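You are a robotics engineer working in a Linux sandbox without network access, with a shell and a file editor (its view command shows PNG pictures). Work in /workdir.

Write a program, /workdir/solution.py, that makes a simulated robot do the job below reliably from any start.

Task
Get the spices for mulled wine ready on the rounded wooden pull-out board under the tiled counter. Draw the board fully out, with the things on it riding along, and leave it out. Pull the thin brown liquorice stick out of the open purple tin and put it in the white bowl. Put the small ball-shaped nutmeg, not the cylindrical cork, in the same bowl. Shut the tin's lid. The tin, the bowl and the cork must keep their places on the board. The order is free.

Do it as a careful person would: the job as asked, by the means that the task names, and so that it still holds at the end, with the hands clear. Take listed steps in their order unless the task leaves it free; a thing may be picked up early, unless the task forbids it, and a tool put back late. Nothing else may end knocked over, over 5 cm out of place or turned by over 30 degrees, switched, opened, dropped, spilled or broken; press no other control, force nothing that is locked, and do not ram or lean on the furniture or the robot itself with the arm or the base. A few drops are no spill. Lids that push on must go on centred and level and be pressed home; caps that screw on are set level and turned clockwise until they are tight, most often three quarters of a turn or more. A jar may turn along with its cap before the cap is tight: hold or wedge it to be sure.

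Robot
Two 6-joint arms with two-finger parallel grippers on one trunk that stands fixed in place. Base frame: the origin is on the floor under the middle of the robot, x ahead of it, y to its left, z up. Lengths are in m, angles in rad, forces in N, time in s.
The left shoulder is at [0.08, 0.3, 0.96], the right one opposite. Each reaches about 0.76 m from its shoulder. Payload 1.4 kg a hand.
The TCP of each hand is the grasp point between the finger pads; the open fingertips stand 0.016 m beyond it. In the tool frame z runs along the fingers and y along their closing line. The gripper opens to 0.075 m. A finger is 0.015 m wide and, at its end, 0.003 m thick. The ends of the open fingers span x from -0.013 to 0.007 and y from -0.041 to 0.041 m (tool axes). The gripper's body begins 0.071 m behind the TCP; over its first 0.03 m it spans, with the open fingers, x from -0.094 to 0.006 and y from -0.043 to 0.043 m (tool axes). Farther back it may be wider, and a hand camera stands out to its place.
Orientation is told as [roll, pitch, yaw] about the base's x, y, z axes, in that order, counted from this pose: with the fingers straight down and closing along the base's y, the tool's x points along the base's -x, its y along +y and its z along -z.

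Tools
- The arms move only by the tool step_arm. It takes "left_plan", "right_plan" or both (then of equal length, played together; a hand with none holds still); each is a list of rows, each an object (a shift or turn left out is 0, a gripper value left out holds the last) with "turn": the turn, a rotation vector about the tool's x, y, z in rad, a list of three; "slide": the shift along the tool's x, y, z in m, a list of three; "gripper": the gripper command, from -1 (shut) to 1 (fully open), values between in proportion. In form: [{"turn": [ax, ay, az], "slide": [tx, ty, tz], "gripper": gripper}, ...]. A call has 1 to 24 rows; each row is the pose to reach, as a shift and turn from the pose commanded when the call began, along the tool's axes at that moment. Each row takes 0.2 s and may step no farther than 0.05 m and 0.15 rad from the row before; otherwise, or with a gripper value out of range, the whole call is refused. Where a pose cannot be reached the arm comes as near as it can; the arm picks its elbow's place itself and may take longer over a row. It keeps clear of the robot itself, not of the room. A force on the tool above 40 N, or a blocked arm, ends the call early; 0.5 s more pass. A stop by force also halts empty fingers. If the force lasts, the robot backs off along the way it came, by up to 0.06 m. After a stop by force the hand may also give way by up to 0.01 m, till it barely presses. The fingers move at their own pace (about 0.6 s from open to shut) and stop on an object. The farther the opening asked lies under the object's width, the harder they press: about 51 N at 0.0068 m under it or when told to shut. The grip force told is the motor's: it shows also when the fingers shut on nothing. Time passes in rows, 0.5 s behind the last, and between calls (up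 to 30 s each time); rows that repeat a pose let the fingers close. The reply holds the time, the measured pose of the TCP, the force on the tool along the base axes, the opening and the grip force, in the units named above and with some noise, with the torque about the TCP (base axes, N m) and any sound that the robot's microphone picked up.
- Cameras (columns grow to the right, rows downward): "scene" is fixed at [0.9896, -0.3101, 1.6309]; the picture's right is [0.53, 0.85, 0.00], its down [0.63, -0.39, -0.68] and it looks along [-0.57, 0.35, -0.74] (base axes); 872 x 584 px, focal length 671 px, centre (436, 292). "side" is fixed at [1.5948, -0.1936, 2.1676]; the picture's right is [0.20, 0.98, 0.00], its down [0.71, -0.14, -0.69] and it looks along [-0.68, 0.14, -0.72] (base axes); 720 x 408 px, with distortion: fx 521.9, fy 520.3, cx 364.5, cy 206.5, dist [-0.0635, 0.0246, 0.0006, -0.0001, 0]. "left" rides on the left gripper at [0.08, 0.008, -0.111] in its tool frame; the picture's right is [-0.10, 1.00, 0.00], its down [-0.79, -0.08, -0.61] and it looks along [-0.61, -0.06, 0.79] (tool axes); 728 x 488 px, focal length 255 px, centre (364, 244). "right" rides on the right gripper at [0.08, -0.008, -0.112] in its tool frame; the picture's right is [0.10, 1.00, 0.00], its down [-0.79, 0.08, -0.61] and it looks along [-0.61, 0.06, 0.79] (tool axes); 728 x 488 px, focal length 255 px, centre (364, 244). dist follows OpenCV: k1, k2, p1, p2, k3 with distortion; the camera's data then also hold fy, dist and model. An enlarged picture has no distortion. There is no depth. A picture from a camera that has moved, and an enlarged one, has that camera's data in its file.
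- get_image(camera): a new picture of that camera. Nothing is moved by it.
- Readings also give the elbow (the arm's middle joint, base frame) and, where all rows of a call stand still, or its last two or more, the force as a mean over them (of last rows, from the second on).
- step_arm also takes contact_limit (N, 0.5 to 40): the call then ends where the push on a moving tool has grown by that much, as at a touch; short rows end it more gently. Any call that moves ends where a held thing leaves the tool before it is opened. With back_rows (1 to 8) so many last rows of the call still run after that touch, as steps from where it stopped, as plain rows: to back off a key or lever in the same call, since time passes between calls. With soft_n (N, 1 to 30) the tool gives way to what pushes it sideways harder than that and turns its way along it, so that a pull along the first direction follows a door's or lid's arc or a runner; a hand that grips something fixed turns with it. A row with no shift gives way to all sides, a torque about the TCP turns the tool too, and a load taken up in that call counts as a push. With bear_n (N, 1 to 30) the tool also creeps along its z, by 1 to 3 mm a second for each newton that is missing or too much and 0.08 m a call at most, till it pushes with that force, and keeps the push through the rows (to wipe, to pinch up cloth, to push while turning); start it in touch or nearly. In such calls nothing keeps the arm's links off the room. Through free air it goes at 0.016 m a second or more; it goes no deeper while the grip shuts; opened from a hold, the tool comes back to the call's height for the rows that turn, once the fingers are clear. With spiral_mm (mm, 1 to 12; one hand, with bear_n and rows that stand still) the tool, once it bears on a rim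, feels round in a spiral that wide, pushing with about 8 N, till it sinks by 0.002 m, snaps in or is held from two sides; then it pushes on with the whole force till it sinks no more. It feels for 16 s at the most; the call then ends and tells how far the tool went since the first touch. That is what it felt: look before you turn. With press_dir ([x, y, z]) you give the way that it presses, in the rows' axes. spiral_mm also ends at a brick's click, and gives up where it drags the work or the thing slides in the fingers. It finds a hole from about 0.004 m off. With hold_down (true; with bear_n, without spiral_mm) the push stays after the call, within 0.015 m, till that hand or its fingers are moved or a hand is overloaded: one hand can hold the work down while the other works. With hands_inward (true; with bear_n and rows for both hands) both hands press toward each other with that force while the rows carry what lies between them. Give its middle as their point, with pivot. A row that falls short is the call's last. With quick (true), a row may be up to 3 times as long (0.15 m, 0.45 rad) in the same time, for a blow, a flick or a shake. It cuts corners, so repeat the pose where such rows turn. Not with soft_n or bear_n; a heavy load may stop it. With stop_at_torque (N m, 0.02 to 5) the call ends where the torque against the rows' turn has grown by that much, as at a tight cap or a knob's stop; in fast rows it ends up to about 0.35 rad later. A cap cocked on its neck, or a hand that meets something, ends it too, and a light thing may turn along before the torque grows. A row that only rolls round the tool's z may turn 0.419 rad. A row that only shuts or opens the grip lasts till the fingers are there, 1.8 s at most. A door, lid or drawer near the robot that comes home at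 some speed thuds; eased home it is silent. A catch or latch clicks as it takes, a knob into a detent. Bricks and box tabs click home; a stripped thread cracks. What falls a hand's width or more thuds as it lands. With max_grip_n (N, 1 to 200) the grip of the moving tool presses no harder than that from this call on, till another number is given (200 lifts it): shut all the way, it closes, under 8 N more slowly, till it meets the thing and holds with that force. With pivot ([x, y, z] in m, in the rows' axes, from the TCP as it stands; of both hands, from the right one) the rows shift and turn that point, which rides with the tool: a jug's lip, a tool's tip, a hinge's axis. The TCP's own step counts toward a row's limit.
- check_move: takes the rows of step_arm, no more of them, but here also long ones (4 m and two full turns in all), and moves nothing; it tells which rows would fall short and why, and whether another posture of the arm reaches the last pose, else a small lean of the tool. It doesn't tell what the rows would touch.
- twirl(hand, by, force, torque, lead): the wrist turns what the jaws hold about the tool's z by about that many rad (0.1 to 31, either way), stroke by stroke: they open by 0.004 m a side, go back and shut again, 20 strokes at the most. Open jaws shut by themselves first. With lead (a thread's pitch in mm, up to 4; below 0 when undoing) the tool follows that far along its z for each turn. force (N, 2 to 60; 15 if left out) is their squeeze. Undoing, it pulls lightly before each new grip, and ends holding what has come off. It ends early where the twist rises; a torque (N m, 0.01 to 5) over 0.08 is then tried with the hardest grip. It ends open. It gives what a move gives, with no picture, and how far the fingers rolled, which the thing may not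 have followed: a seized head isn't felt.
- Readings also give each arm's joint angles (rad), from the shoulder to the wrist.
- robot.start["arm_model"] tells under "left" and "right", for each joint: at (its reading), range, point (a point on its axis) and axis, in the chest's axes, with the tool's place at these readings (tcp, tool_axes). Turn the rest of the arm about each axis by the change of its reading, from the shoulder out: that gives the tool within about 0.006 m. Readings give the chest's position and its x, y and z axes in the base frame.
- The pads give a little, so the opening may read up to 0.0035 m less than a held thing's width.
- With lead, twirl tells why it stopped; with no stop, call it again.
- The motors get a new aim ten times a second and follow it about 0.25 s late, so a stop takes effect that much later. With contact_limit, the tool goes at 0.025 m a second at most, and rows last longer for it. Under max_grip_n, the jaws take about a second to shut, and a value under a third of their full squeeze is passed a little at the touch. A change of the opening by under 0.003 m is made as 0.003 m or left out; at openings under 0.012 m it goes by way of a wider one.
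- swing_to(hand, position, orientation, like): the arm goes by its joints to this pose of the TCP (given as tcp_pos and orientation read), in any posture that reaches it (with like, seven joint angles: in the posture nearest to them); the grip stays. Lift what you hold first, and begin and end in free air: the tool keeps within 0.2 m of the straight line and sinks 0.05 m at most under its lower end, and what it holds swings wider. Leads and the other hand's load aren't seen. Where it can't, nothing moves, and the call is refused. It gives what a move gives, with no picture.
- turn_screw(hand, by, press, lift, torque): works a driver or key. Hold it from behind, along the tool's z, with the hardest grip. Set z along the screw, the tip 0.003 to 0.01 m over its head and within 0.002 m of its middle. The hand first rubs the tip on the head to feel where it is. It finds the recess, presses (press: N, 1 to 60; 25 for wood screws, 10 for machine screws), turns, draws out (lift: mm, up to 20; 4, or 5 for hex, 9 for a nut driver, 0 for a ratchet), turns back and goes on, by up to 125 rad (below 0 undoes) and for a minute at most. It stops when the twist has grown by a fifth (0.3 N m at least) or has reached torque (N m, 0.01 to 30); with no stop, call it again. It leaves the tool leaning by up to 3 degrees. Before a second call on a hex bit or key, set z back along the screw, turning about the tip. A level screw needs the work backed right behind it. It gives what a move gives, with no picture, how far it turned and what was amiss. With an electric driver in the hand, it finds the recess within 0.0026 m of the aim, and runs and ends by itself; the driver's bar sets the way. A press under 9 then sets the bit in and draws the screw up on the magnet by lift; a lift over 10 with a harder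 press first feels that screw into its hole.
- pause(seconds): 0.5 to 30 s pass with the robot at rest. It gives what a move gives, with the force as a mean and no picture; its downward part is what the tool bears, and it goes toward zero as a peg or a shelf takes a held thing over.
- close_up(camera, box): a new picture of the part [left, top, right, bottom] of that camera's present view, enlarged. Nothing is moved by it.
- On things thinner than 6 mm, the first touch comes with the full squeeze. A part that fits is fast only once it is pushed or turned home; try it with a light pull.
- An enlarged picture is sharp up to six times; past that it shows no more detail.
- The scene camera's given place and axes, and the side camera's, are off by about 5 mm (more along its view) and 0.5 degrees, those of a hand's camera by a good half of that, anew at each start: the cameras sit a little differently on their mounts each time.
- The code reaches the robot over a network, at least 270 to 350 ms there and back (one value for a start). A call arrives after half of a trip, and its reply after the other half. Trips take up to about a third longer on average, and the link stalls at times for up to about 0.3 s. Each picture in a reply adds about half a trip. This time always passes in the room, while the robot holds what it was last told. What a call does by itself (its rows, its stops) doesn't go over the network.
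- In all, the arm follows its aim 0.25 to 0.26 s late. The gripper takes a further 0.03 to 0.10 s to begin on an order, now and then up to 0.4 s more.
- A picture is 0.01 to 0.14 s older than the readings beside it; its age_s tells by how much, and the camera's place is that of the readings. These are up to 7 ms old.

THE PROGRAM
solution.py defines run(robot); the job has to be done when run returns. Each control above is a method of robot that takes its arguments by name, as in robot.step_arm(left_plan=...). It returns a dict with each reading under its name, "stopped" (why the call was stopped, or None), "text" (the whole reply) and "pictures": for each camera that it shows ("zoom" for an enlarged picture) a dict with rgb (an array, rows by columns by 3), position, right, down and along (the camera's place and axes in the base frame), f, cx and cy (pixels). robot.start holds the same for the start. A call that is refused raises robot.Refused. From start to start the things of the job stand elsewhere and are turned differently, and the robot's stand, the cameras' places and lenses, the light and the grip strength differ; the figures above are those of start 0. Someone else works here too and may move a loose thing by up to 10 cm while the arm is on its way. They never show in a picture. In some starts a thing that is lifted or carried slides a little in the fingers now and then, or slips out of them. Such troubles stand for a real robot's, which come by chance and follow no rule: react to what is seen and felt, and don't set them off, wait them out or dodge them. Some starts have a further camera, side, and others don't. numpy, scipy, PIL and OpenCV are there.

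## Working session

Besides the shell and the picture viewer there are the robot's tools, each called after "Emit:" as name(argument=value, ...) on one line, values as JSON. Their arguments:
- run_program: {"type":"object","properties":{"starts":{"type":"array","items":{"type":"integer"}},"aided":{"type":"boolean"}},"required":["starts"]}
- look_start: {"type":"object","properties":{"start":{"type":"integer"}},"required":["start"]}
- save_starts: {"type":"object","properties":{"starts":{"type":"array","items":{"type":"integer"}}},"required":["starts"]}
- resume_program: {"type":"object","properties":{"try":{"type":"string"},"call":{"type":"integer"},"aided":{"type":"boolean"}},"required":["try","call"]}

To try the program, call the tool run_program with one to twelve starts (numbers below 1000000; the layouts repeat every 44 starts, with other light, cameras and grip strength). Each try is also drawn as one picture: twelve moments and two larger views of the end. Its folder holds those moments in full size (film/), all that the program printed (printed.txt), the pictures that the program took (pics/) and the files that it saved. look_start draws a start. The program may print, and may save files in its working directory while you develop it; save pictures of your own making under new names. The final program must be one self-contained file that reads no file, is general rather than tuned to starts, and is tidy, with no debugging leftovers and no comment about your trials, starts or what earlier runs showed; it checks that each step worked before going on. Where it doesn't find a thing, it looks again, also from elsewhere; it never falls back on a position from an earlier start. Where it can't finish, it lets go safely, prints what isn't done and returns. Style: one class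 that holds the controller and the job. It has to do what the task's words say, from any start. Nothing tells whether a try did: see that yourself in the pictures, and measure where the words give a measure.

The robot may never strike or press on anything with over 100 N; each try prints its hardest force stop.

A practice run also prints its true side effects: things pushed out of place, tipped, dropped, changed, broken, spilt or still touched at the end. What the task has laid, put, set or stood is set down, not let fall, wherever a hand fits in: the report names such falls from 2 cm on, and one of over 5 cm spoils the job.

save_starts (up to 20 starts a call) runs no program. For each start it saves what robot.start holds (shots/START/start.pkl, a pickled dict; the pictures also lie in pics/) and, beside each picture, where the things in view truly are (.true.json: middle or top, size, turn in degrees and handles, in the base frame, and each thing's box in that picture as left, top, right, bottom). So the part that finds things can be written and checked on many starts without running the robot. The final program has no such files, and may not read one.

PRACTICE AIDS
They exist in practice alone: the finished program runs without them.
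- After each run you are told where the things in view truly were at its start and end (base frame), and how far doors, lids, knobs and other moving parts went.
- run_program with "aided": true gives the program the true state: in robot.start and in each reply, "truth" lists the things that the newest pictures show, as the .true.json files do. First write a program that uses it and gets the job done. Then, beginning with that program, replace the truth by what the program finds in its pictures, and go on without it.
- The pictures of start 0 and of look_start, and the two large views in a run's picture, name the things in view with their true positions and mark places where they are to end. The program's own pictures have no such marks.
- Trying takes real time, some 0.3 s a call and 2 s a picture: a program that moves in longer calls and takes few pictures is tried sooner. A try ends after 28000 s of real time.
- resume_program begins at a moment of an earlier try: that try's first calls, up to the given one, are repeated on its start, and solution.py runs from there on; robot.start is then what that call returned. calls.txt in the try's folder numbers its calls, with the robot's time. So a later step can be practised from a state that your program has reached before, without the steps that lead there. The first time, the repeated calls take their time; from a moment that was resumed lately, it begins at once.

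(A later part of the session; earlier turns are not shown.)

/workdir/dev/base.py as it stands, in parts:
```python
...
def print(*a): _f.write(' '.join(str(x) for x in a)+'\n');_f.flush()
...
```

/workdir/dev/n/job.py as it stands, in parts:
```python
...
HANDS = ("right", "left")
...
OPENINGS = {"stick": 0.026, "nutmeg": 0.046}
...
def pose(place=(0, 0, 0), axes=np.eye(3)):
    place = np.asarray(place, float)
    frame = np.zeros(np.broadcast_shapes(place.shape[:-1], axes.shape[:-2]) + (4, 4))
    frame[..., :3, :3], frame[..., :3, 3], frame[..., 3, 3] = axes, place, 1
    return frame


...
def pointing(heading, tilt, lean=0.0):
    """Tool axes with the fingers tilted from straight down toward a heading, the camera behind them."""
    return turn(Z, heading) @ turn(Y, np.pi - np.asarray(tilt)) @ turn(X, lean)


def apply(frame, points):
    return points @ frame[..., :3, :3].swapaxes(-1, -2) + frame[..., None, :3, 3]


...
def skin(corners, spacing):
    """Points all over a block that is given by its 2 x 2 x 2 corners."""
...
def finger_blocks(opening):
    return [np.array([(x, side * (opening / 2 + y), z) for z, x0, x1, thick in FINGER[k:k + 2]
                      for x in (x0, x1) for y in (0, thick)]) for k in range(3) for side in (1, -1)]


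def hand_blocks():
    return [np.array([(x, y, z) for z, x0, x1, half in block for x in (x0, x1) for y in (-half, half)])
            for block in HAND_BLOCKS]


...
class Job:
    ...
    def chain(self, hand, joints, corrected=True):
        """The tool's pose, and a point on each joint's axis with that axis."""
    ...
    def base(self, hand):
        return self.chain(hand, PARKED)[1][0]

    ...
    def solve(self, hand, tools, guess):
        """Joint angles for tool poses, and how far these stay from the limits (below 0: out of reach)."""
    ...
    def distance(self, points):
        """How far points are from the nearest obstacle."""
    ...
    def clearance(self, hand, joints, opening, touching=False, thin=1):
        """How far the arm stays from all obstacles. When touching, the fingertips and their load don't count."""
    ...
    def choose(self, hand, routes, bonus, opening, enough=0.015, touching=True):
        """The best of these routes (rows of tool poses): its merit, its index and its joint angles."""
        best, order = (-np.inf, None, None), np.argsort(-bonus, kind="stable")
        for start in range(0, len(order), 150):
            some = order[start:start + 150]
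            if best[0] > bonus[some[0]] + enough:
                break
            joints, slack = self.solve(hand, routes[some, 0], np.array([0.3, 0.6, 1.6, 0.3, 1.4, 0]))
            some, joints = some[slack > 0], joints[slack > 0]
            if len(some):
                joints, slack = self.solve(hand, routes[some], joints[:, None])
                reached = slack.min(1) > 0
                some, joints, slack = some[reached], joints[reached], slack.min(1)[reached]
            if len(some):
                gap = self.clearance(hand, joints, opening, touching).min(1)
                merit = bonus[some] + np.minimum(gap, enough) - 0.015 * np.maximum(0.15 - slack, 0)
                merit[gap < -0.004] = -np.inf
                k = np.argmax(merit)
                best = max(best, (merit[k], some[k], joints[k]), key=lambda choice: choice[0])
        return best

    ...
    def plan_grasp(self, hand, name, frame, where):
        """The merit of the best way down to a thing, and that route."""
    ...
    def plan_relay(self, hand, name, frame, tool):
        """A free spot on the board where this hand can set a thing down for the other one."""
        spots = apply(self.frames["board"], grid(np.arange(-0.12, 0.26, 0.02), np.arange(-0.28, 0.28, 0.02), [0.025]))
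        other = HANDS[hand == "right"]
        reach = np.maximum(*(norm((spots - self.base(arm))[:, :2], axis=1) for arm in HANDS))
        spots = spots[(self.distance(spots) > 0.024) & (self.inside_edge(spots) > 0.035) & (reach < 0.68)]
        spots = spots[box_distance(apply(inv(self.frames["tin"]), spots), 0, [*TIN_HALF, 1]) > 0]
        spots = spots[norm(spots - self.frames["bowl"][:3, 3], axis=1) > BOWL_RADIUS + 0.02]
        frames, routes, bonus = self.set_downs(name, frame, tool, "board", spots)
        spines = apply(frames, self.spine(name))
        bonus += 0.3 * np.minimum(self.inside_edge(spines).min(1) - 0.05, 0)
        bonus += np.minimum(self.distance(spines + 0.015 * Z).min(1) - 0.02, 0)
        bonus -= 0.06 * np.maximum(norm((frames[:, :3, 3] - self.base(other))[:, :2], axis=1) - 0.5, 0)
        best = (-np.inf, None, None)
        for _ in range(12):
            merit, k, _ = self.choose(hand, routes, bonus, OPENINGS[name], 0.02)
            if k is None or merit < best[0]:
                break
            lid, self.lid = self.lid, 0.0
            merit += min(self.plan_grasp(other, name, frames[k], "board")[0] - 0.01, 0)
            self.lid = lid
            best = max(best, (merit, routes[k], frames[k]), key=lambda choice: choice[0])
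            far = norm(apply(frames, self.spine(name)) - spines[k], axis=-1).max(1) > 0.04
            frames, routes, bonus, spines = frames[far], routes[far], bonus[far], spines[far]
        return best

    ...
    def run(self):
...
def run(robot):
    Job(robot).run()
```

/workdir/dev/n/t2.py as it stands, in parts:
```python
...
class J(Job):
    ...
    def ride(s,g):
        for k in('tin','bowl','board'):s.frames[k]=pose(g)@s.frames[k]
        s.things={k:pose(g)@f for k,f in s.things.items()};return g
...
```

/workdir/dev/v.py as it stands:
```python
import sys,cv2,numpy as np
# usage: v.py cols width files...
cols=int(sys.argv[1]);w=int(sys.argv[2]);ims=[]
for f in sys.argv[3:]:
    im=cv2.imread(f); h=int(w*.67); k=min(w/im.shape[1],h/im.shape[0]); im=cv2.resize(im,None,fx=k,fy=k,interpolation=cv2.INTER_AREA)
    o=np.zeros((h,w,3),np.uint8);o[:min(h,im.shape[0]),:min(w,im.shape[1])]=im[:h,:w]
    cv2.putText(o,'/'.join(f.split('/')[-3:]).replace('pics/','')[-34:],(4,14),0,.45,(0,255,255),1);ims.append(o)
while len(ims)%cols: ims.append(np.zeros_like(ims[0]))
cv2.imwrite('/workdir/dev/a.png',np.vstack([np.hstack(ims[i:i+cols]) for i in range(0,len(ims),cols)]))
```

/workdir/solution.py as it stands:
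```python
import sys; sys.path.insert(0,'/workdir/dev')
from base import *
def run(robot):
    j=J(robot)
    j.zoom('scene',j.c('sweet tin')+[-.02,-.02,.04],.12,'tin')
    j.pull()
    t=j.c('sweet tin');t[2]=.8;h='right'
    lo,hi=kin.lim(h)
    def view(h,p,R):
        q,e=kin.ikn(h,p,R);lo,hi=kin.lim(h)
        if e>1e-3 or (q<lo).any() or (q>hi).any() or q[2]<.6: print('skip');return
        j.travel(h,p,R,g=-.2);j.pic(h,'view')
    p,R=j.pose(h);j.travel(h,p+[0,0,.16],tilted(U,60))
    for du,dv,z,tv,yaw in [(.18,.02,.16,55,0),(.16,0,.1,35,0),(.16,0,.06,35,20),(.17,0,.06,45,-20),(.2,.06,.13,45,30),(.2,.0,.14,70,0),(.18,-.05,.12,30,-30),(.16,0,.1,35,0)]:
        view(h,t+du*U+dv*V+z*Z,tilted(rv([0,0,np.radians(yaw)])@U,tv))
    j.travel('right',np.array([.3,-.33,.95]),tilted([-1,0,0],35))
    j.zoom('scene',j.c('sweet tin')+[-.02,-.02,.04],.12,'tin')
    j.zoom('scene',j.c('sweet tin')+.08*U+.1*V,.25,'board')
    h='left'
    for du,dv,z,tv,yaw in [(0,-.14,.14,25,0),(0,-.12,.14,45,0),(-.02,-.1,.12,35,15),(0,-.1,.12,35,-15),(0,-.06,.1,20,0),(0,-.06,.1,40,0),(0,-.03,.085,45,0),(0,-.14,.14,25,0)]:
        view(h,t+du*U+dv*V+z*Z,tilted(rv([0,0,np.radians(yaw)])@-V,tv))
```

View /workdir/dev/a.png

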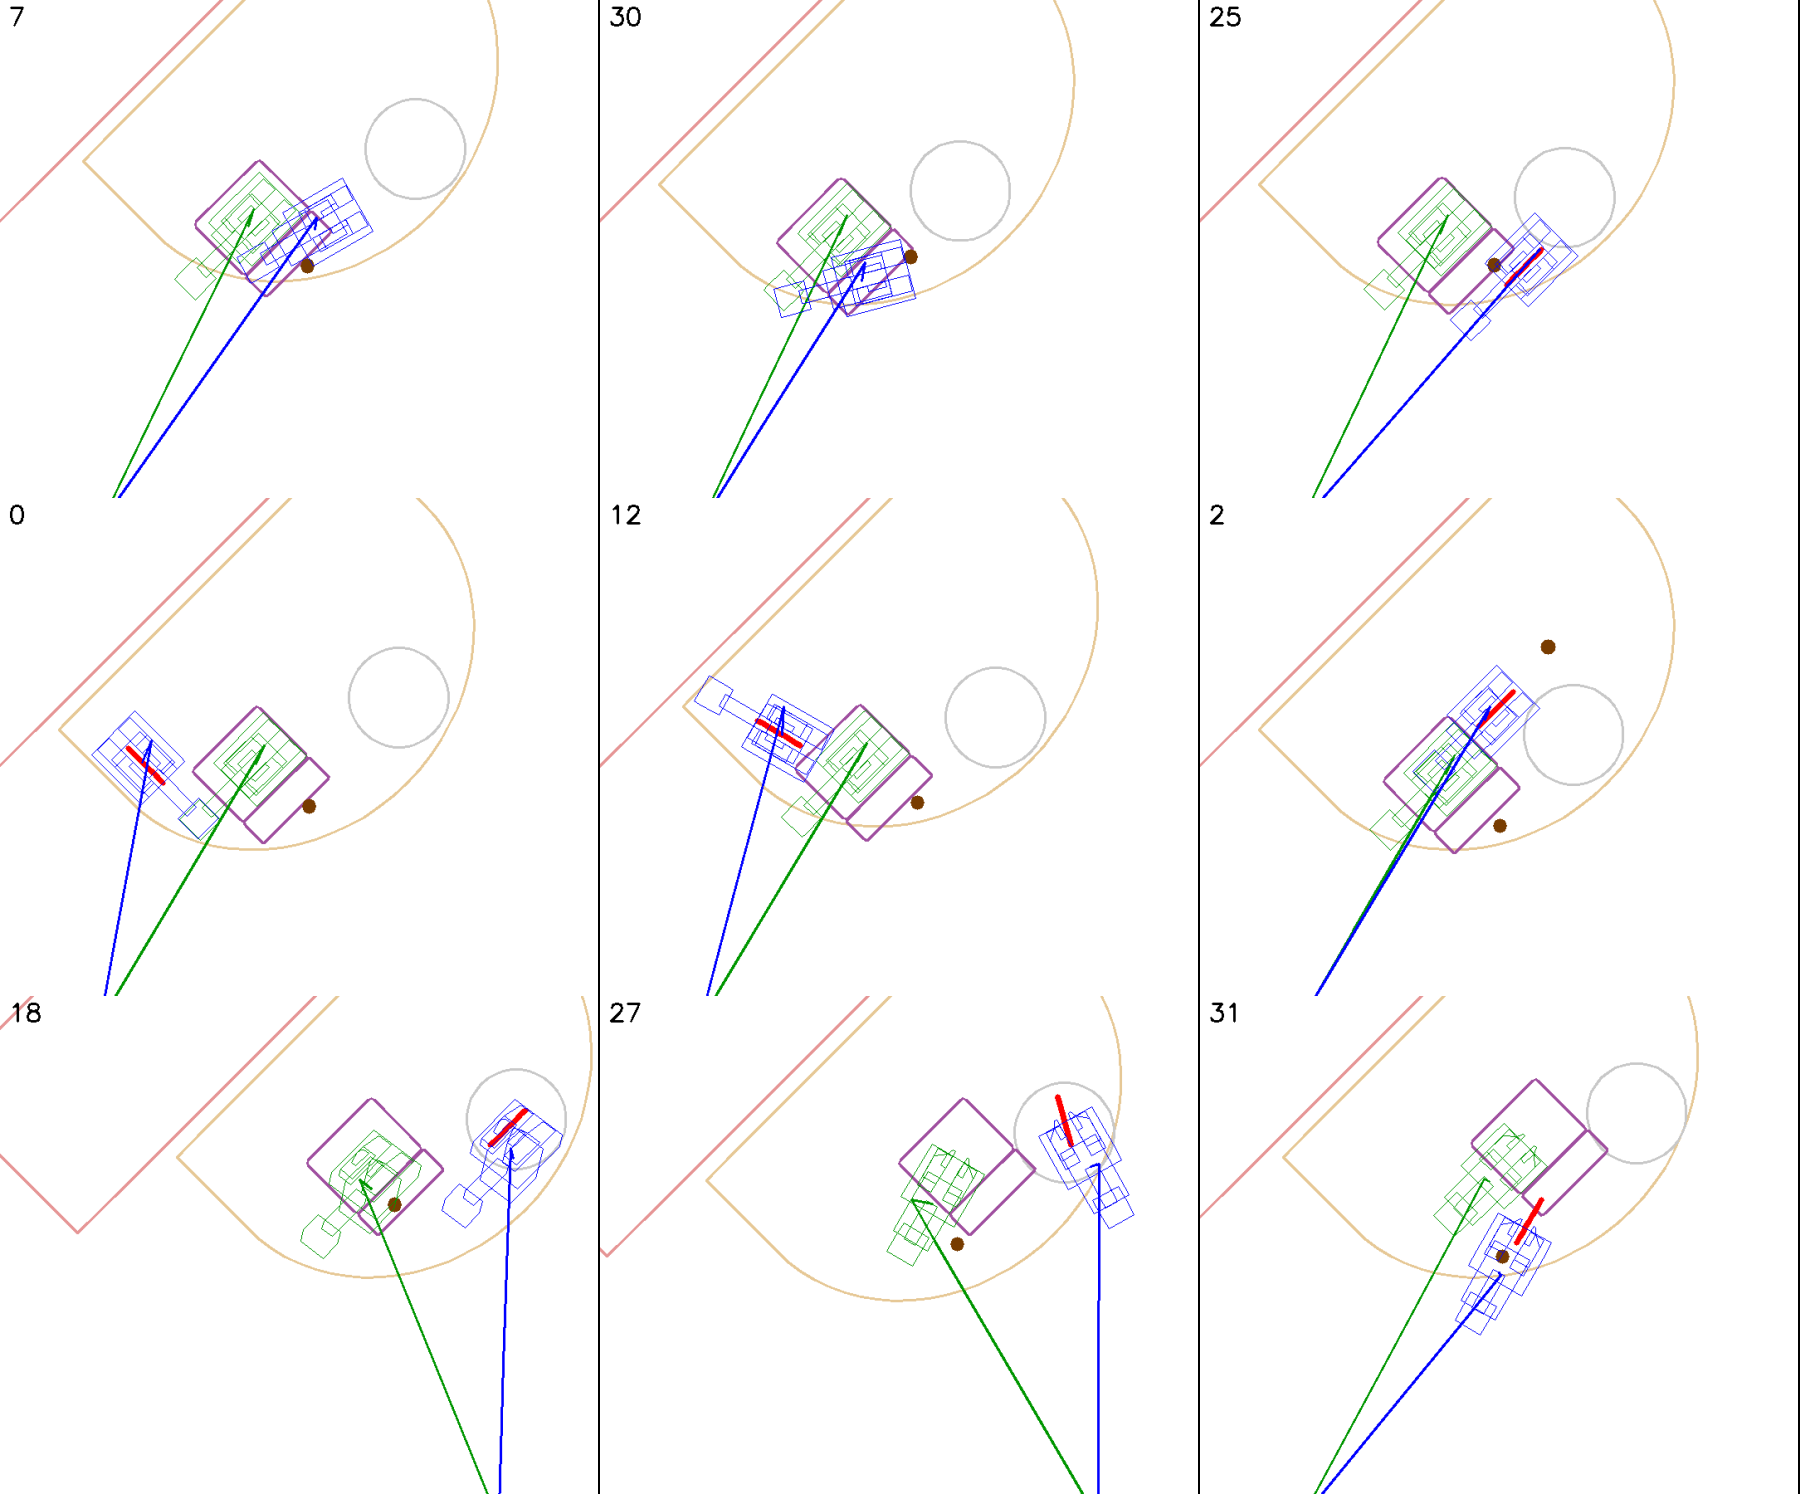

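```bash
cd /workdir/dev/n; export OMP_NUM_THREADS=1 OPENBLAS_NUM_THREADS=1; python3 - <<'E'
s=open('job.py').read()
s=s.replace('''                merit = bonus[some] + np.minimum(gap, enough) - 0.015 * np.maximum(0.15 - slack, 0)
                merit[gap < -0.004] = -np.inf
''','''                merit = bonus[some] + np.minimum(gap, enough) + 3 * np.minimum(gap - 0.006, 0)
                merit = np.where(gap > 0, merit - 0.015 * np.maximum(0.15 - slack, 0), -np.inf)
''')
s=s.replace('''            merit += min(self.plan_grasp(other, name, frames[k], "board")[0] - 0.01, 0)''','''            merit += np.clip(self.plan_grasp(other, name, frames[k], "board")[0] - 0.01, -0.012, 0)''')
open('job.py','w').write(s)
E
cat > t4.py <<'E'
from t2 import *
class K(J):
    def pick(s,name):
        o=[]
        for du in (0,.03,-.03):
          f=pose(du*kin.U)@s.things[name];keep=s.things[name];s.things[name]=f
          for h in HANDS:
            m,r=s.plan_grasp(h,name,f,'tin')
            if r is None:o.append(h[0]+' --------------------');continue
            q,sl=s.solve(h,r,np.array([0.3, 0.6, 1.6, 0.3, 1.4, 0]));g=s.clearance(h,q,OPENINGS[name],True).min();l=inv(f)@r[-1]
            o.append('%s m%3.0f g%3.0f t%2.0f l%3.0f a%3.0f'%(h[0],m*1e3,g*1e3,np.degrees(np.arccos(-l[2,2])),np.degrees(np.arcsin(l[2,1])),l[0,3]*1e3))
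          s.things[name]=keep
        print(s.n,' | '.join(o),flush=True);raise StopIteration
for n in map(int,sys.argv[1:]):
    j=K(n);j.n='%2d'%n
    try:j.run()
    except StopIteration:pass
E
(python3 t4.py $(seq 0 15) > o1.txt 2>&1 &  python3 t4.py $(seq 16 31) > o2.txt 2>&1; wait); cat o1.txt o2.txt
```

```text
 0 r -------------------- | l m 10 g 10 t14 l  0 a -4 | r -------------------- | l m  0 g  7 t32 l-22 a -5 | r m  3 g 10 t27 l 15 a -5 | l m  5 g 10 t27 l 15 a -5
 1 r -------------------- | l m  5 g  9 t29 l  0 a-16 | r -------------------- | l m -3 g  7 t48 l-17 a -6 | r -------------------- | l m  2 g  9 t39 l 13 a -6
 2 r -------------------- | l m 10 g 11 t14 l  0 a -4 | r -------------------- | l m  1 g  8 t32 l-22 a -5 | r m  3 g  9 t27 l-15 a  5 | l m  5 g  9 t27 l 15 a -5
 3 r -------------------- | l m  5 g  7 t36 l  0 a -6 | r -------------------- | l m-20 g  2 t48 l-17 a-16 | r -------------------- | l m  2 g  8 t39 l 13 a -6
 4 r -------------------- | l m  5 g  7 t36 l  0 a -6 | r -------------------- | l m -4 g  6 t48 l-17 a -6 | r m  1 g  8 t39 l 13 a -6 | l m  2 g  8 t39 l 13 a -6
 5 r m  9 g 10 t21 l  0 a -5 | l m 10 g 11 t14 l  0 a -4 | r -------------------- | l m  1 g  8 t32 l-22 a -5 | r m  5 g  9 t27 l 15 a -5 | l m  5 g  9 t27 l 15 a -5
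 6 r -------------------- | l m  3 g  6 t36 l  0 a -6 | r -------------------- | l m -3 g  7 t48 l-17 a -6 | r m  3 g 10 t39 l 13 a -6 | l m  3 g 10 t39 l 13 a -6
 7 r -------------------- | l m 10 g 10 t21 l  0 a -5 | r -------------------- | l m -0 g  8 t37 l-21 a -5 | r -------------------- | l m  5 g  9 t27 l 15 a -5
 8 r -------------------- | l m  8 g 12 t29 l  0 a -5 | r -------------------- | l m -2 g  7 t42 l-19 a -6 | r m  3 g 10 t39 l 13 a -6 | l m  4 g 10 t32 l 14 a -5
 9 r -------------------- | l m 10 g 10 t14 l  0 a -4 | r -------------------- | l m  0 g  7 t32 l-22 a -5 | r m  4 g 10 t27 l 15 a -5 | l m  5 g 10 t27 l 15 a -5
10 r m  9 g 10 t21 l  0 a -5 | l m  9 g 10 t21 l  0 a-15 | r -------------------- | l m -0 g  8 t37 l-21 a -5 | r m  5 g  9 t27 l 15 a -5 | l m  4 g  9 t27 l 15 a-15
11 r m  9 g 10 t21 l  0 a -5 | l m 10 g 10 t21 l  0 a -5 | r -------------------- | l m  0 g  7 t32 l-22 a -5 | r m  5 g 10 t27 l 15 a -5 | l m  5 g 10 t27 l 15 a -5
12 r -------------------- | l m 11 g 12 t14 l  0 a -4 | r -------------------- | l m  1 g  8 t32 l-22 a -5 | r m  2 g  9 t27 l 15 a -5 | l m  4 g  9 t27 l 15 a -5
13 r -------------------- | l m  6 g  9 t29 l  0 a-16 | r -------------------- | l m -3 g  7 t48 l-17 a -6 | r m  2 g  9 t39 l 13 a -6 | l m  2 g  9 t39 l 13 a -6
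14 r -------------------- | l m  8 g  9 t29 l  0 a -6 | r -------------------- | l m -2 g  8 t37 l-21 a-25 | r m  2 g  8 t39 l 13 a -6 | l m  3 g  8 t32 l 14 a -5
15 r m -4 g  6 t30 l  7 a -6 | l m 11 g 12 t14 l  0 a -4 | r -------------------- | l m  1 g  8 t32 l-22 a -5 | r m  4 g  9 t27 l 15 a -5 | l m  4 g  9 t27 l 15 a -5
16 r -------------------- | l m 11 g 12 t14 l  0 a -4 | r -------------------- | l m  1 g  8 t32 l-22 a -5 | r m  3 g  9 t27 l-15 a  5 | l m  4 g  9 t27 l 15 a -5
17 r -------------------- | l m 11 g 11 t21 l  0 a -5 | r -------------------- | l m  0 g  8 t37 l-21 a -5 | r m -2 g  8 t45 l 12 a  3 | l m  4 g  9 t27 l 15 a -5
18 r -------------------- | l -------------------- | r -------------------- | l -------------------- | r m -1 g  7 t45 l 12 a  3 | l --------------------
19 r -------------------- | l m  6 g  8 t29 l  0 a -6 | r -------------------- | l m -2 g  7 t42 l-19 a -6 | r m  3 g 10 t39 l 13 a -6 | l m  4 g 10 t32 l 14 a -5
20 r -------------------- | l m 10 g 11 t14 l  0 a -4 | r -------------------- | l m  1 g  8 t32 l-22 a -5 | r m -8 g  5 t25 l-24 a  3 | l m  5 g  9 t27 l 15 a -5
21 r -------------------- | l m  1 g  7 t36 l  0 a-16 | r -------------------- | l -------------------- | r -------------------- | l m -1 g  7 t45 l 12 a  3
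22 r m  6 g  8 t29 l  0 a -6 | l m  3 g  6 t36 l  0 a -6 | r -------------------- | l m -3 g  7 t48 l-17 a -6 | r m  5 g 10 t27 l 15 a -5 | l m  2 g 10 t39 l 13 a -6
23 r -------------------- | l m-15 g  2 t50 l  0 a  3 | r -------------------- | l -------------------- | r -------------------- | l m-23 g  1 t45 l 12 a-17
24 r -------------------- | l m 11 g 12 t14 l  0 a -4 | r -------------------- | l m  1 g  8 t32 l-22 a -5 | r m  3 g  9 t27 l 15 a -5 | l m  4 g  9 t27 l 15 a -5
25 r -------------------- | l m 10 g 11 t14 l  0 a -4 | r -------------------- | l m  1 g  8 t32 l-22 a -5 | r -------------------- | l m  5 g  9 t27 l 15 a -5
26 r -------------------- | l m  4 g  7 t36 l  0 a -6 | r -------------------- | l m -3 g  7 t48 l-17 a -6 | r -------------------- | l m  2 g  9 t39 l 13 a -6
27 r -------------------- | l m-19 g  1 t50 l  0 a -7 | r -------------------- | l -------------------- | r m -1 g  6 t45 l 12 a -7 | l --------------------
28 r -------------------- | l m 10 g 10 t14 l  0 a -4 | r -------------------- | l m  0 g  7 t32 l-22 a -5 | r m  3 g 11 t21 l-16 a  4 | l m  5 g 10 t27 l 15 a -5
29 r -------------------- | l m  2 g  7 t36 l  0 a-16 | r -------------------- | l m-21 g  2 t48 l-17 a-16 | r m  0 g  8 t39 l 13 a -6 | l m -1 g  8 t45 l 12 a  3
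30 r -------------------- | l m 10 g 11 t14 l  0 a -4 | r -------------------- | l m  1 g  8 t32 l-22 a -5 | r -------------------- | l m  5 g  9 t27 l 15 a -5
31 r -------------------- | l -------------------- | r -------------------- | l -------------------- | r -------------------- | l --------------------
```

```bash
cd /workdir/dev/n; export OMP_NUM_THREADS=1; cat > t5.py <<'E'
from t2 import *
j=J(31);m=j.robot.start['arm_model']['left']
print(np.array(m['range']),np.array(m['at']));print(np.array(m['point']));print(np.array(m['axis']),m['tcp'])
for e in (0,.1,.2,.3,.4,.5,.55,.59,.7,.9):
    t,P,_=j.chain('left',np.array([0,.8,e,0,1.57,0]));print(e,norm(P[3]-P[1]).round(4),norm(t[:3,3]-P[3]).round(3),norm(t[:3,3]-P[4]).round(3))
for n in (18,23,27,31,21,3,29):
    j=J(n);j.ride(.15*kin.U);p=j.things['stick'][:3,3];print(n,p,[norm((p-j.base(h))[:2]).round(3) for h in HANDS])
E
python3 t5.py; grep -n "check_move\|short" -r /workdir/dev/*.py | head; ls /workdir/runs/006_start31 | head -30; grep -i -n "short\|reach" /workdir/runs/00[5-7]*/calls.txt | head
```

```text
[[-2.583  3.019]
 [-1.536  2.059]
 [ 0.     0.   ]
 [ 0.035  3.054]
 [-1.536  1.536]
 [ 0.035  3.107]
 [-2.059  2.059]] [ 0.005  0.465  0.     1.628  1.045  1.577 -0.006]
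[[ 0.06   0.3   -0.041]
 [ 0.08   0.3    0.   ]
 [ 0.08   0.3    0.   ]
 [ 0.199  0.299  0.236]
 [ 0.441  0.298  0.166]
 [ 0.48   0.298  0.092]
 [ 0.441  0.298  0.056]]
[[ 0.     0.    -1.   ]
 [ 0.005  1.     0.   ]
 [ 0.     0.     0.   ]
 [ 0.005  1.     0.   ]
 [ 0.005  1.     0.   ]
 [ 1.    -0.005  0.003]
 [-0.003 -0.006  1.   ]] [0.3974, 0.2997, -0.0748]
0 0.5125 0.244 0.186
0.1 0.5149 0.244 0.186
0.2 0.5161 0.244 0.186
0.3 0.516 0.244 0.186
0.4 0.5145 0.244 0.186
0.5 0.5119 0.244 0.186
0.55 0.51 0.244 0.186
0.59 0.5083 0.244 0.186
0.7 0.5026 0.244 0.186
0.9 0.4884 0.244 0.186
18 [ 0.606 -0.101  0.809] [np.float64(0.581), np.float64(0.677)]
23 [ 0.622 -0.035  0.809] [np.float64(0.621), np.float64(0.654)]
27 [ 0.606 -0.09   0.809] [np.float64(0.585), np.float64(0.671)]
31 [ 0.635 -0.048  0.809] [np.float64(0.628), np.float64(0.672)]
21 [ 0.596 -0.009  0.809] [np.float64(0.61), np.float64(0.619)]
3 [0.598 0.032 0.809] [np.float64(0.632), np.float64(0.601)]
29 [ 0.571 -0.054  0.809] [np.float64(0.567), np.float64(0.622)]
calls.txt
film
film.png
log.txt
o000.pkl
o001.pkl
o002.pkl
o003.pkl
o004.pkl
o005.pkl
o006.pkl
o007.pkl
o008.pkl
o009.pkl
o010.pkl
o011.pkl
o012.pkl
o013.pkl
o014.pkl
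o015.pkl
o016.pkl
pics
printed.txt
solution.py
```

```bash
cd /workdir; cat runs/006_start31/printed.txt | tail -40; tail -30 runs/006_start31/calls.txt | cut -c1-220
```

```text
28 47.3 s close_up
29 49.6 s step_arm
30 50.1 s get_image
31 52.5 s step_arm
32 53.0 s get_image
33 55.5 s step_arm
34 56.0 s get_image
35 59.1 s step_arm
36 59.5 s get_image
37 61.3 s step_arm
38 61.6 s get_image
39 63.4 s step_arm
40 64.6 s step_arm
41 66.0 s step_arm
42 67.6 s step_arm
43 69.0 s step_arm
44 70.3 s step_arm
45 70.7 s close_up
46 72.2 s step_arm
47 73.5 s step_arm
48 74.9 s step_arm
49 76.3 s step_arm
50 76.7 s close_up
51 78.3 s step_arm
52 79.6 s step_arm
53 80.9 s step_arm
54 82.5 s step_arm
55 84.0 s step_arm
56 84.4 s get_image
57 85.2 s close_up
```

```bash
cd /workdir; cat runs/006_start31/log.txt | cut -c1-230 | tail -32; grep -n "tilt\|def " runs/006_start31/solution.py | head -50
```

```text
fix right [-2.3 -3.6  4.5] [-1.8 -0.2  0.7] 0.99
 right t 63.4 p [0.5672, -0.1168, 0.9482] F [-5.7, -0.6, -1.1] M [0.01, -0.05, 0.06] w 0.0 34.1 [] board 0.2 lid 107.2 tin [0.639, -0.045, 0.832]
    err [ 0.001 -0.001  0.   ] [ 0.006 -0.005  0.002]
 right t 64.6 p [0.5755, -0.1054, 0.9522] F [-7.9, -2.2, -2.3] M [0.01, -0.07, 0.09] w 0.0 34.0 [] board 0.2 lid 97.5 tin [0.639, -0.045, 0.832]
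    err [-0.001  0.    -0.001] [-0.004  0.003 -0.004]
 right t 66.0 p [0.5861, -0.0947, 0.9564] F [-6.7, -3.1, -0.7] M [0.01, -0.07, 0.08] w 0.0 33.7 [] board 0.2 lid 87.6 tin [0.639, -0.045, 0.832]
    err [-0.     0.001  0.001] [-0.002  0.005 -0.003]
 right t 67.6 p [0.597, -0.0851, 0.9556] F [-11.2, -3.1, -2.6] M [-0.05, -0.14, -0.03] w 0.0 33.7 [] board 0.2 lid 77.7 tin [0.639, -0.045, 0.832]
    err [ 0. -0. -0.] [ 0.    -0.003 -0.002]
 right t 69.0 p [0.6068, -0.074, 0.9539] F [-6.7, -2.9, -1.5] M [0.05, -0.07, 0.06] w 0.0 33.6 [] board 0.2 lid 68.2 tin [0.639, -0.045, 0.832]
    err [-0.     0.     0.001] [ 0.003 -0.003  0.004]
 right t 70.3 p [0.6181, -0.0646, 0.949] F [-8.5, -2.5, -0.6] M [0.02, -0.04, 0.05] w 0.0 34.0 [] board 0.2 lid 58.5 tin [0.639, -0.045, 0.832]
    err [ 0.001 -0.     0.001] [ 0.004 -0.004  0.004]
 right t 72.2 p [0.6268, -0.0553, 0.941] F [-7.9, -3.0, -1.4] M [-0.01, -0.07, 0.06] w 0.0 34.0 [] board 0.2 lid 47.3 tin [0.639, -0.045, 0.832]
    err [0. 0. 0.] [-0.003 -0.002 -0.   ]
 right t 73.5 p [0.6349, -0.0476, 0.9311] F [-8.9, -2.5, -0.7] M [0.05, -0.05, 0.04] w 0.0 33.4 [] board 0.2 lid 36.2 tin [0.639, -0.045, 0.832]
    err [ 0. -0. -0.] [-0.004  0.005  0.003]
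 right t 74.9 p [0.641, -0.0424, 0.9195] F [4.6, 1.1, 1.3] M [-0.06, 0.15, -0.03] w 0.0 34.2 [] board 0.2 lid 24.7 tin [0.639, -0.045, 0.832]
    err [-0.    -0.002 -0.001] [-0.001  0.008 -0.003]
 right t 76.3 p [0.6466, -0.0336, 0.9081] F [2.1, 0.9, 1.2] M [-0.06, 0.11, 0.02] w 0.0 33.7 [] board 0.2 lid 13.1 tin [0.639, -0.045, 0.832]
    err [0.    0.001 0.001] [ 0.004 -0.005 -0.   ]
 right t 78.3 p [0.6487, -0.0307, 0.8924] F [-12.8, -4.9, -1.0] M [-0.01, -0.08, 0.11] w 0.0 33.8 [] board 0.2 lid 3.2 tin [0.639, -0.045, 0.832]
    err [-0.002  0.001 -0.001] [ 0.005  0.004 -0.004]
 right t 79.6 p [0.6548, -0.0282, 0.887] F [-4.9, -2.9, 1.9] M [0.0, 0.08, 0.01] w 0.0 34.1 ['heard: thud'] board 0.2 lid -0.0 tin [0.639, -0.045, 0.832]
    err [0.003 0.001 0.008] [ 0.006 -0.011 -0.004]
 right t 80.9 p [0.6582, -0.0264, 0.886] F [-4.0, -0.9, 3.2] M [-0.04, 0.09, -0.01] w 0.0 33.6 [] board 0.2 lid -0.0 tin [0.639, -0.045, 0.832]
    err [0.006 0.003 0.013] [ 0.012 -0.037 -0.001]
 right t 82.5 p [0.6605, -0.025, 0.885] F [-0.5, 0.0, 6.2] M [-0.05, 0.09, 0.02] w 0.0 34.1 [] board 0.2 lid -0.0 tin [0.639, -0.045, 0.832]
    err [0.008 0.004 0.018] [ 0.023 -0.06   0.01 ]
 right t 84.0 p [0.6087, -0.0701, 0.8883] F [8.9, 3.0, -1.3] M [0.05, -0.07, -0.07] w 0.0 34.0 [] board 0.2 lid -0.0 tin [0.639, -0.045, 0.832]
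    err [-0.009 -0.003 -0.047] [-0.046  0.116 -0.011]
fix right [-2.7 -2.   0.1] [-1.2 -0.5  1.2] 0.96
3:def run(robot):
7:    j.travel('right',np.array([.3,-.33,.95]),tilted([-1,0,0],35))
11:    R=tilted(-V,tv);g=np.r_[st[:2],.804+.016*np.cos(np.radians(tv))+.001]
20:    h='right';piv=np.array(j.T['sweet tin lid']['pivot']);R=tilted(U,55)
21:    def at(a,off): 
```

```bash
cd /workdir; cat runs/006_start31/log.txt | cut -c1-200 | grep -v "err \[" | head -34 | tail -24;  cat runs/006_start31/solution.py | head -20; python3 dev/v.py 3 600 runs/006_start31/film/*[4-9].*
```

```text
 right t 21.9 p [0.5445, -0.2294, 0.7846] F [14.7, 10.8, -0.5] M [-0.01, 0.27, 0.46] w 0.0279 48.8 [] board 0.2 lid 110.0 tin [0.639, -0.045, 0.832]
 right t 23.2 p [0.5448, -0.229, 0.7845] F [8.1, 8.7, -0.9] M [-0.46, 0.39, 0.21] w 0.0279 48.3 [] board 0.2 lid 110.0 tin [0.639, -0.045, 0.832]
grip right t 25.1 p [0.5456, -0.2276, 0.7847] F [1.6, 0.6, -1.2] M [0.03, -0.01, -0.07] w 0.075 0.0 ["right hand out of reach, approached as far as the arm can: row 1 (row 1: the arm can't take that p
 right t 26.6 p [0.492, -0.2877, 0.7823] F [4.4, -0.2, -5.1] M [0.06, 0.16, -0.06] w 0.075 0.1 [] board 0.2 lid 110.0 tin [0.639, -0.045, 0.832]
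 right t 31.6 p [0.3753, -0.3169, 0.9533] F [-1.1, 0.2, -1.5] M [0.04, -0.09, -0.06] w 0.075 0.0 [] board 0.2 lid 110.0 tin [0.639, -0.045, 0.832]
 right t 33.2 p [0.3013, -0.3333, 0.9529] F [3.7, -0.2, 1.7] M [0.04, -0.11, -0.04] w 0.075 0.2 [] board 0.2 lid 110.0 tin [0.639, -0.045, 0.832]
r 0.673992581561548 47.0
 left t 37.1 p [0.5826, 0.0059, 0.948] F [-11.7, 6.3, -2.7] M [0.01, -0.02, 0.09] w 0.03 0.1 [] board 0.2 lid 110.0 tin [0.639, -0.045, 0.832]
fix left [-0.6  8.9 -1.3] [ 0.1  0.2 -0.6] 0.91
 left t 39.3 p [0.6189, -0.0408, 0.9027] F [-12.0, 6.6, -1.9] M [-0.08, -0.06, -0.08] w 0.03 0.2 [] board 0.2 lid 110.0 tin [0.639, -0.045, 0.832]
fix left [ 0.1  4.8 -1.1] [ 1.1 -0.1 -0. ] 0.87
 left t 41.7 p [0.6275, -0.0473, 0.8446] F [-7.4, 4.1, 0.9] M [0.07, 0.05, -0.06] w 0.03 0.0 [] board 0.2 lid 110.0 tin [0.639, -0.045, 0.832]
fix left [ 0.2  6.1 -3.7] [2.9 0.6 0.6] 0.97
 left t 44.0 p [0.6351, -0.0544, 0.829] F [-10.7, 4.9, 0.7] M [-0.01, -0.13, -0.01] w 0.03 0.0 [] board 0.2 lid 110.0 tin [0.639, -0.045, 0.832]
fix left [-0.4  5.3 -5. ] [2.6 0.7 0.3] 0.92
 left t 46.1 p [0.6365, -0.0552, 0.8298] F [-3.9, 2.7, 1.5] M [0.07, 0.03, 0.02] w 0.03 0.0 [] board 0.2 lid 110.0 tin [0.639, -0.045, 0.832]
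fix left [-0.8  4.3 -4.4] [2.5 0.7 0.1] 0.92
grip left t 49.6 p [0.6376, -0.0564, 0.8283] F [-2.5, 0.5, 0.7] M [0.04, 0.04, 0.01] w 0.009 24.5 [] board 0.2 lid 110.0 tin [0.639, -0.045, 0.832]
 left t 52.5 p [0.6167, -0.0354, 0.902] F [-5.8, 2.1, -1.5] M [-0.09, -0.1, 0.08] w 0.009 24.4 [] board 0.2 lid 110.0 tin [0.639, -0.045, 0.832]
{'name': 'liquorice root', 'centre': [0.611, -0.031, 0.882], 'size': [0.085, 0.01, 0.01], 'yaw': -45.0, 'tilt': 1, 'foot_top_z': [0.877, 0.888]}
 left t 55.5 p [0.5312, 0.0523, 0.93] F [6.9, -3.7, -0.7] M [0.04, 0.06, 0.1] w 0.009 24.8 [] board 0.2 lid 110.0 tin [0.639, -0.045, 0.832]
{'name': 'liquorice root', 'centre': [0.526, 0.057, 0.912], 'size': [0.085, 0.01, 0.01], 'yaw': -46.0, 'tilt': 1, 'foot_top_z': [0.906, 0.917]}
 right t 59.1 p [0.5059, -0.1666, 0.9221] F [-2.4, -1.1, 1.2] M [0.0, 0.14, -0.05] w 0.0 33.5 [] board 0.2 lid 110.0 tin [0.639, -0.045, 0.832]
fix right [-4.  -3.1  5.4] [-1.5 -0.3  0.4] 1.0
import sys; sys.path.insert(0,'/workdir/dev')
from base import *
def run(robot):
    j=J(robot)
    j.zoom('scene',j.c('sweet tin')+[-.02,-.02,.04],.12,'tin')
    j.pull()
    j.travel('right',np.array([.3,-.33,.95]),tilted([-1,0,0],35))
    j.zoom('scene',j.c('sweet tin')+[-.02,-.02,.04],.12,'tin')
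    h='left';t=j.c('sweet tin');st=j.c('liquorice root')
    r=np.hypot(t[0]-.06,t[1]-.3);tv=np.interp(r,[.45,.673],[15,47]);print('r',r,tv)
    R=tilted(-V,tv);g=np.r_[st[:2],.804+.016*np.cos(np.radians(tv))+.001]
    j.go(h,g+[0,0,.13]-.07*V,R,g=-.2);j.fix(h)
    j.go(h,*j.rd(h,g+[0,0,.08]-.03*V,R));j.fix(h)
    j.go(h,*j.rd(h,g+[0,0,.03]-.005*V,R),step=.015);j.fix(h)
    j.go(h,*j.rd(h,g+[0,0,.015],R),step=.01);j.fix(h)
    j.go(h,*j.rd(h,g,R),step=.005);j.fix(h);j.zoom('scene',t,.12)
    j.grip(h,0,max_grip_n=20);j.pic(h)
    p,R=j.pose(h);j.go(h,p+[0,0,.09]-.03*V,R,step=.015);j.pic(h);print(j.T['liquorice root'])
    j.go(h,p+[0,0,.1]-.15*V,R,step=.02);j.pic(h);print(j.T['liquorice root'])
    h='right';piv=np.array(j.T['sweet tin lid']['pivot']);R=tilted(U,55)[ WARN:0@0.005] global loadsave.cpp:275 findDecoder imread_('runs/006_start31/film/*[4-9].*'): can't open/read file: check file path/integrity
Traceback (most recent call last):
  File "/workdir/dev/v.py", line 5, in <module>
    im=cv2.imread(f); h=int(w*.67); k=min(w/im.shape[1],h/im.shape[0]); im=cv2.resize(im,None,fx=k,fy=k,interpolation=cv2.INTER_AREA)
                                            ^^^^^^^^
AttributeError: 'NoneType' object has no attribute 'shape'
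```

View /workdir/dev/a.png

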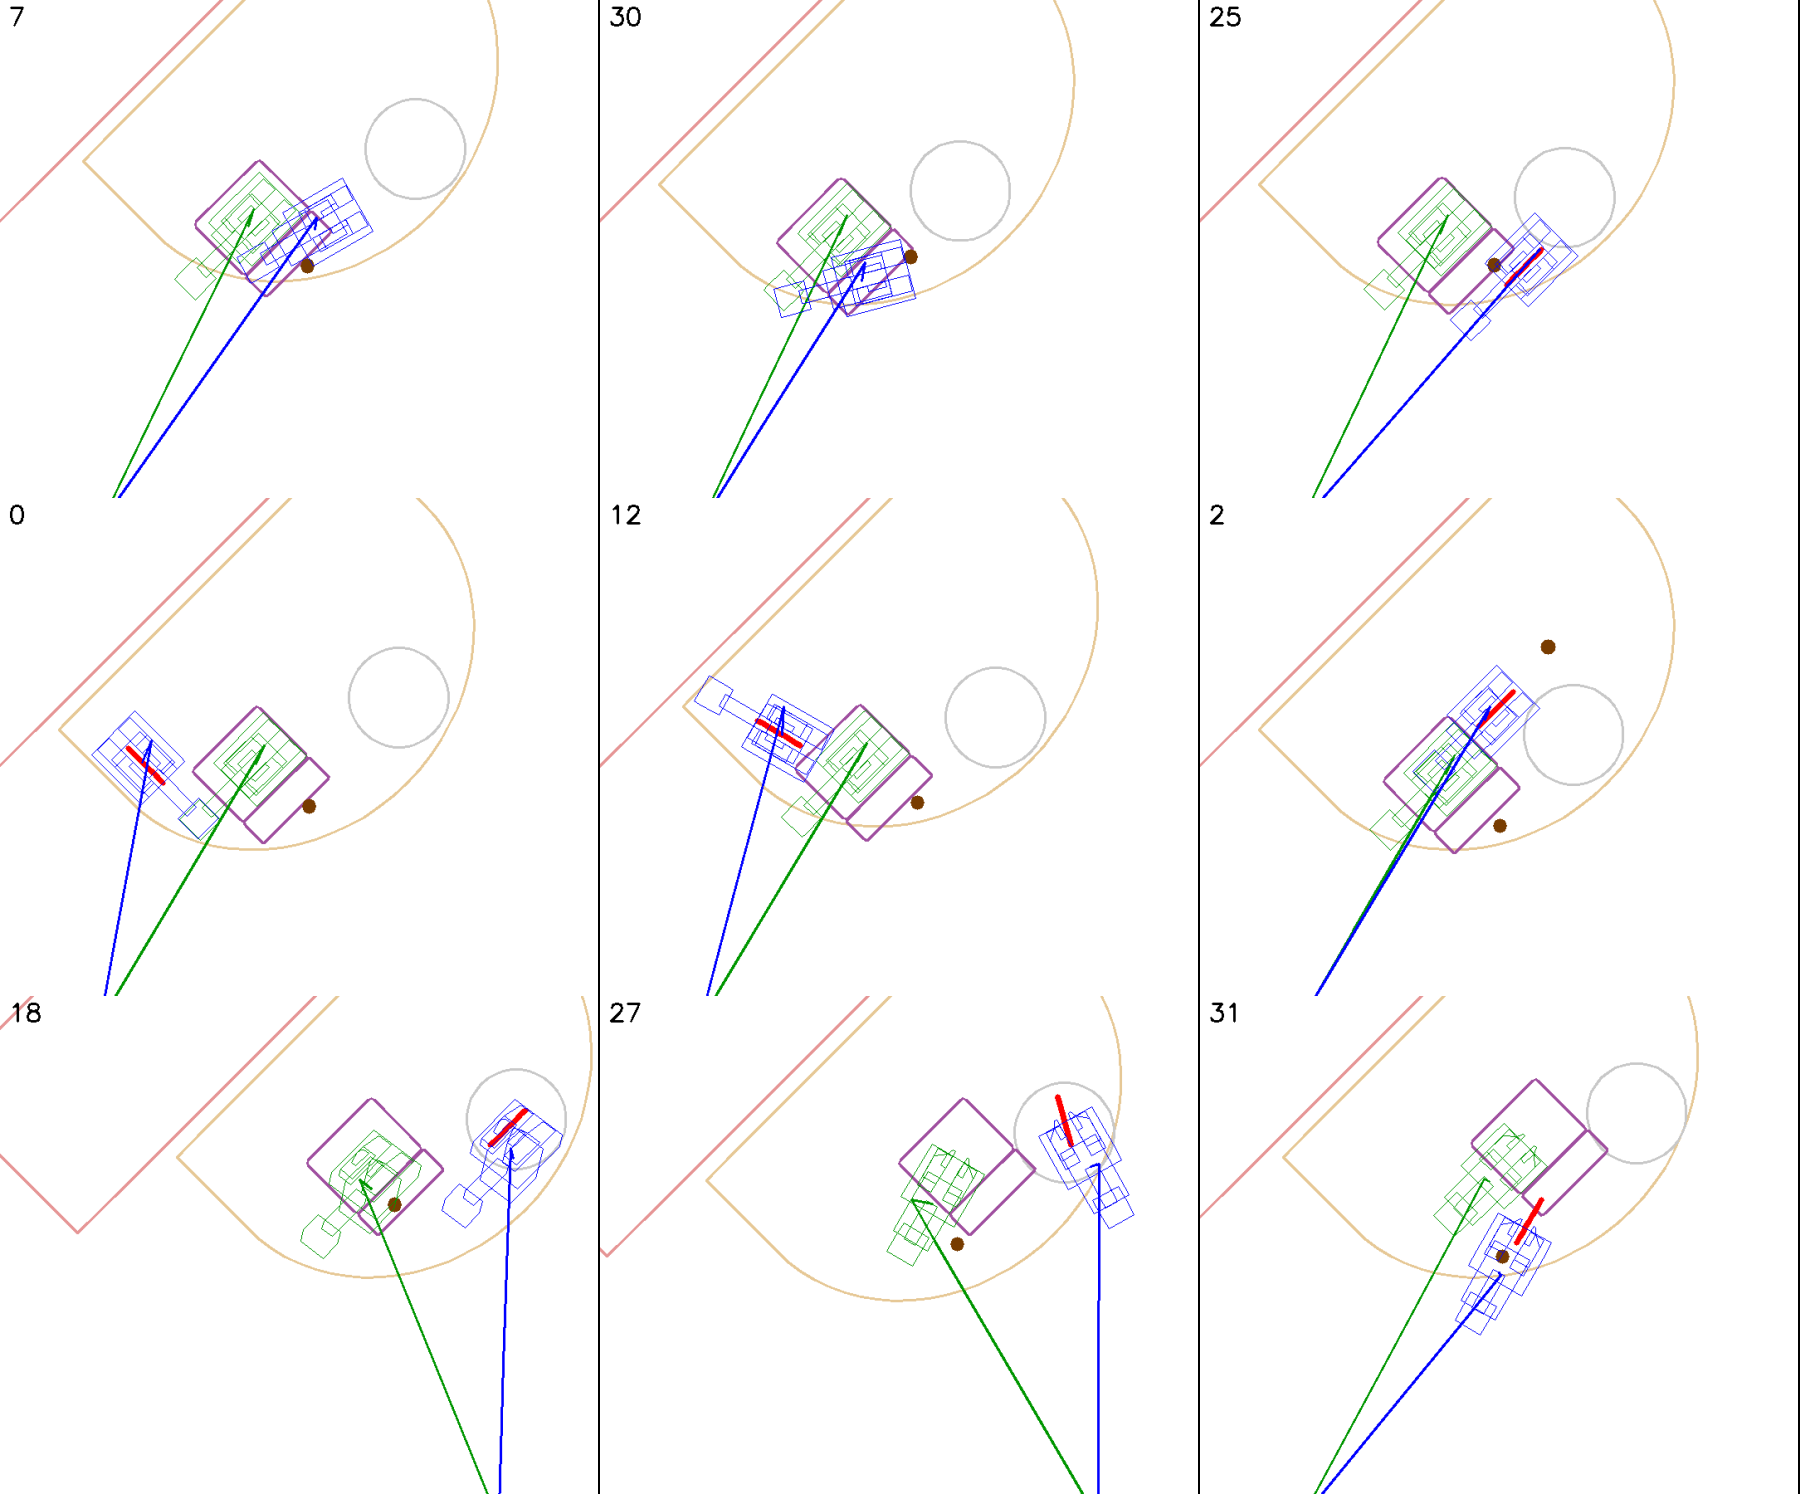

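```bash
cd /workdir/dev/n; export OMP_NUM_THREADS=1; cat > t5.py <<'E'
from t2 import *
j=J(31);j.ride(.15*kin.U);f=j.things['stick']
blocks=finger_blocks(.026)+hand_blocks()
print(f[:3,0])
for along in (-.01,0,.01,.02):
  for tilt in (40,43,46,49,52):
    t=f@pose(along*X)@pointing(0,np.radians(tilt))@pose([.002,0,-.008])
    tips=apply(t,np.vstack(blocks[:2]))[:,2].min();t[2,3]+=.803-tips
    g=[j.distance(apply(t,skin(b.reshape(2,2,2,3),(.002,.004,.004)))).min()*1e3 for b in blocks[2::2][:2]+blocks[6:]]
    q,s=j.solve('left',pose(np.outer([0,.03,.06,.08],Z))@t,np.array([0.3, 0.6, 1.6, 0.3, 1.4, 0]))
    print(along,tilt,np.round(g,1),'elbow',q[:,2].round(2),'tcp z %.4f'%t[2,3])
E
python3 t5.py; grep -h -o "hand out of reach[^]]*" /workdir/runs/00*/log.txt | cut -c1-260 | sort | uniq -c | sort -rn | head -8
```

```text
[ 0.707 -0.707  0.   ]
-0.01 40 [13.3  2.6  3.1 33.4 36.4 30.2] elbow [0.55 0.55 0.55 0.55] tcp z 0.8178
-0.01 43 [11.2 -0.1  1.2 33.1 35.8 22.4] elbow [0.55 0.55 0.55 0.55] tcp z 0.8174
-0.01 46 [ 9.3 -1.   1.  33.3 35.3 14.5] elbow [0.74 0.66 0.55 0.55] tcp z 0.8170
-0.01 49 [ 7.5 -1.   1.  33.7 35.1  6.7] elbow [0.89 0.84 0.76 0.68] tcp z 0.8165
-0.01 52 [ 5.8 -1.   1.2 34.3 30.  -1.2] elbow [1.   0.97 0.91 0.85] tcp z 0.8160
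0 40 [16.  11.1  3.1 33.2 30.  30.2] elbow [0.55 0.55 0.55 0.55] tcp z 0.8178
0 43 [15.1  8.3  1.3 32.  28.9 22.4] elbow [0.55 0.55 0.55 0.55] tcp z 0.8174
0 46 [14.2  5.6  0.5 30.9 28.1 14.5] elbow [0.55 0.55 0.55 0.55] tcp z 0.8170
0 49 [13.3  3.1 -1.  30.3 27.6  6.7] elbow [0.76 0.7  0.55 0.55] tcp z 0.8165
0 52 [12.4  0.8 -1.  30.  27.3 -1.2] elbow [0.9  0.85 0.78 0.72] tcp z 0.8160
0.01 40 [16.  21.1  3.1 33.2 23.5 30.2] elbow [0.55 0.55 0.55 0.55] tcp z 0.8178
0.01 43 [15.1 18.3  1.3 32.  22.1 22.4] elbow [0.55 0.55 0.55 0.55] tcp z 0.8174
0.01 46 [14.2 15.6  1.3 30.7 21.  14.5] elbow [0.55 0.55 0.55 0.55] tcp z 0.8170
0.01 49 [13.3 13.1  1.3 29.4 20.1  6.7] elbow [0.58 0.55 0.55 0.55] tcp z 0.8165
0.01 52 [12.4 10.8 -0.8 27.7 19.4 -1.2] elbow [0.77 0.72 0.63 0.55] tcp z 0.8160
0.02 40 [16.  21.7  3.1 33.2 17.1 30.2] elbow [0.55 0.55 0.55 0.55] tcp z 0.8178
0.02 43 [15.1 21.7  1.3 32.  15.3 22.4] elbow [0.55 0.55 0.55 0.55] tcp z 0.8174
0.02 46 [14.2 21.7  1.3 30.7 13.9 14.5] elbow [0.55 0.55 0.55 0.55] tcp z 0.8170
0.02 49 [13.3 21.7  1.3 29.4 12.5  6.7] elbow [0.55 0.55 0.55 0.55] tcp z 0.8165
0.02 52 [12.4 20.8  1.3 27.7 11.5 -1.2] elbow [0.6  0.55 0.55 0.55] tcp z 0.8160
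      3 hand out of reach, approached as far as the arm can: row 1 (row 1: the arm can't take that pose from thi"
```

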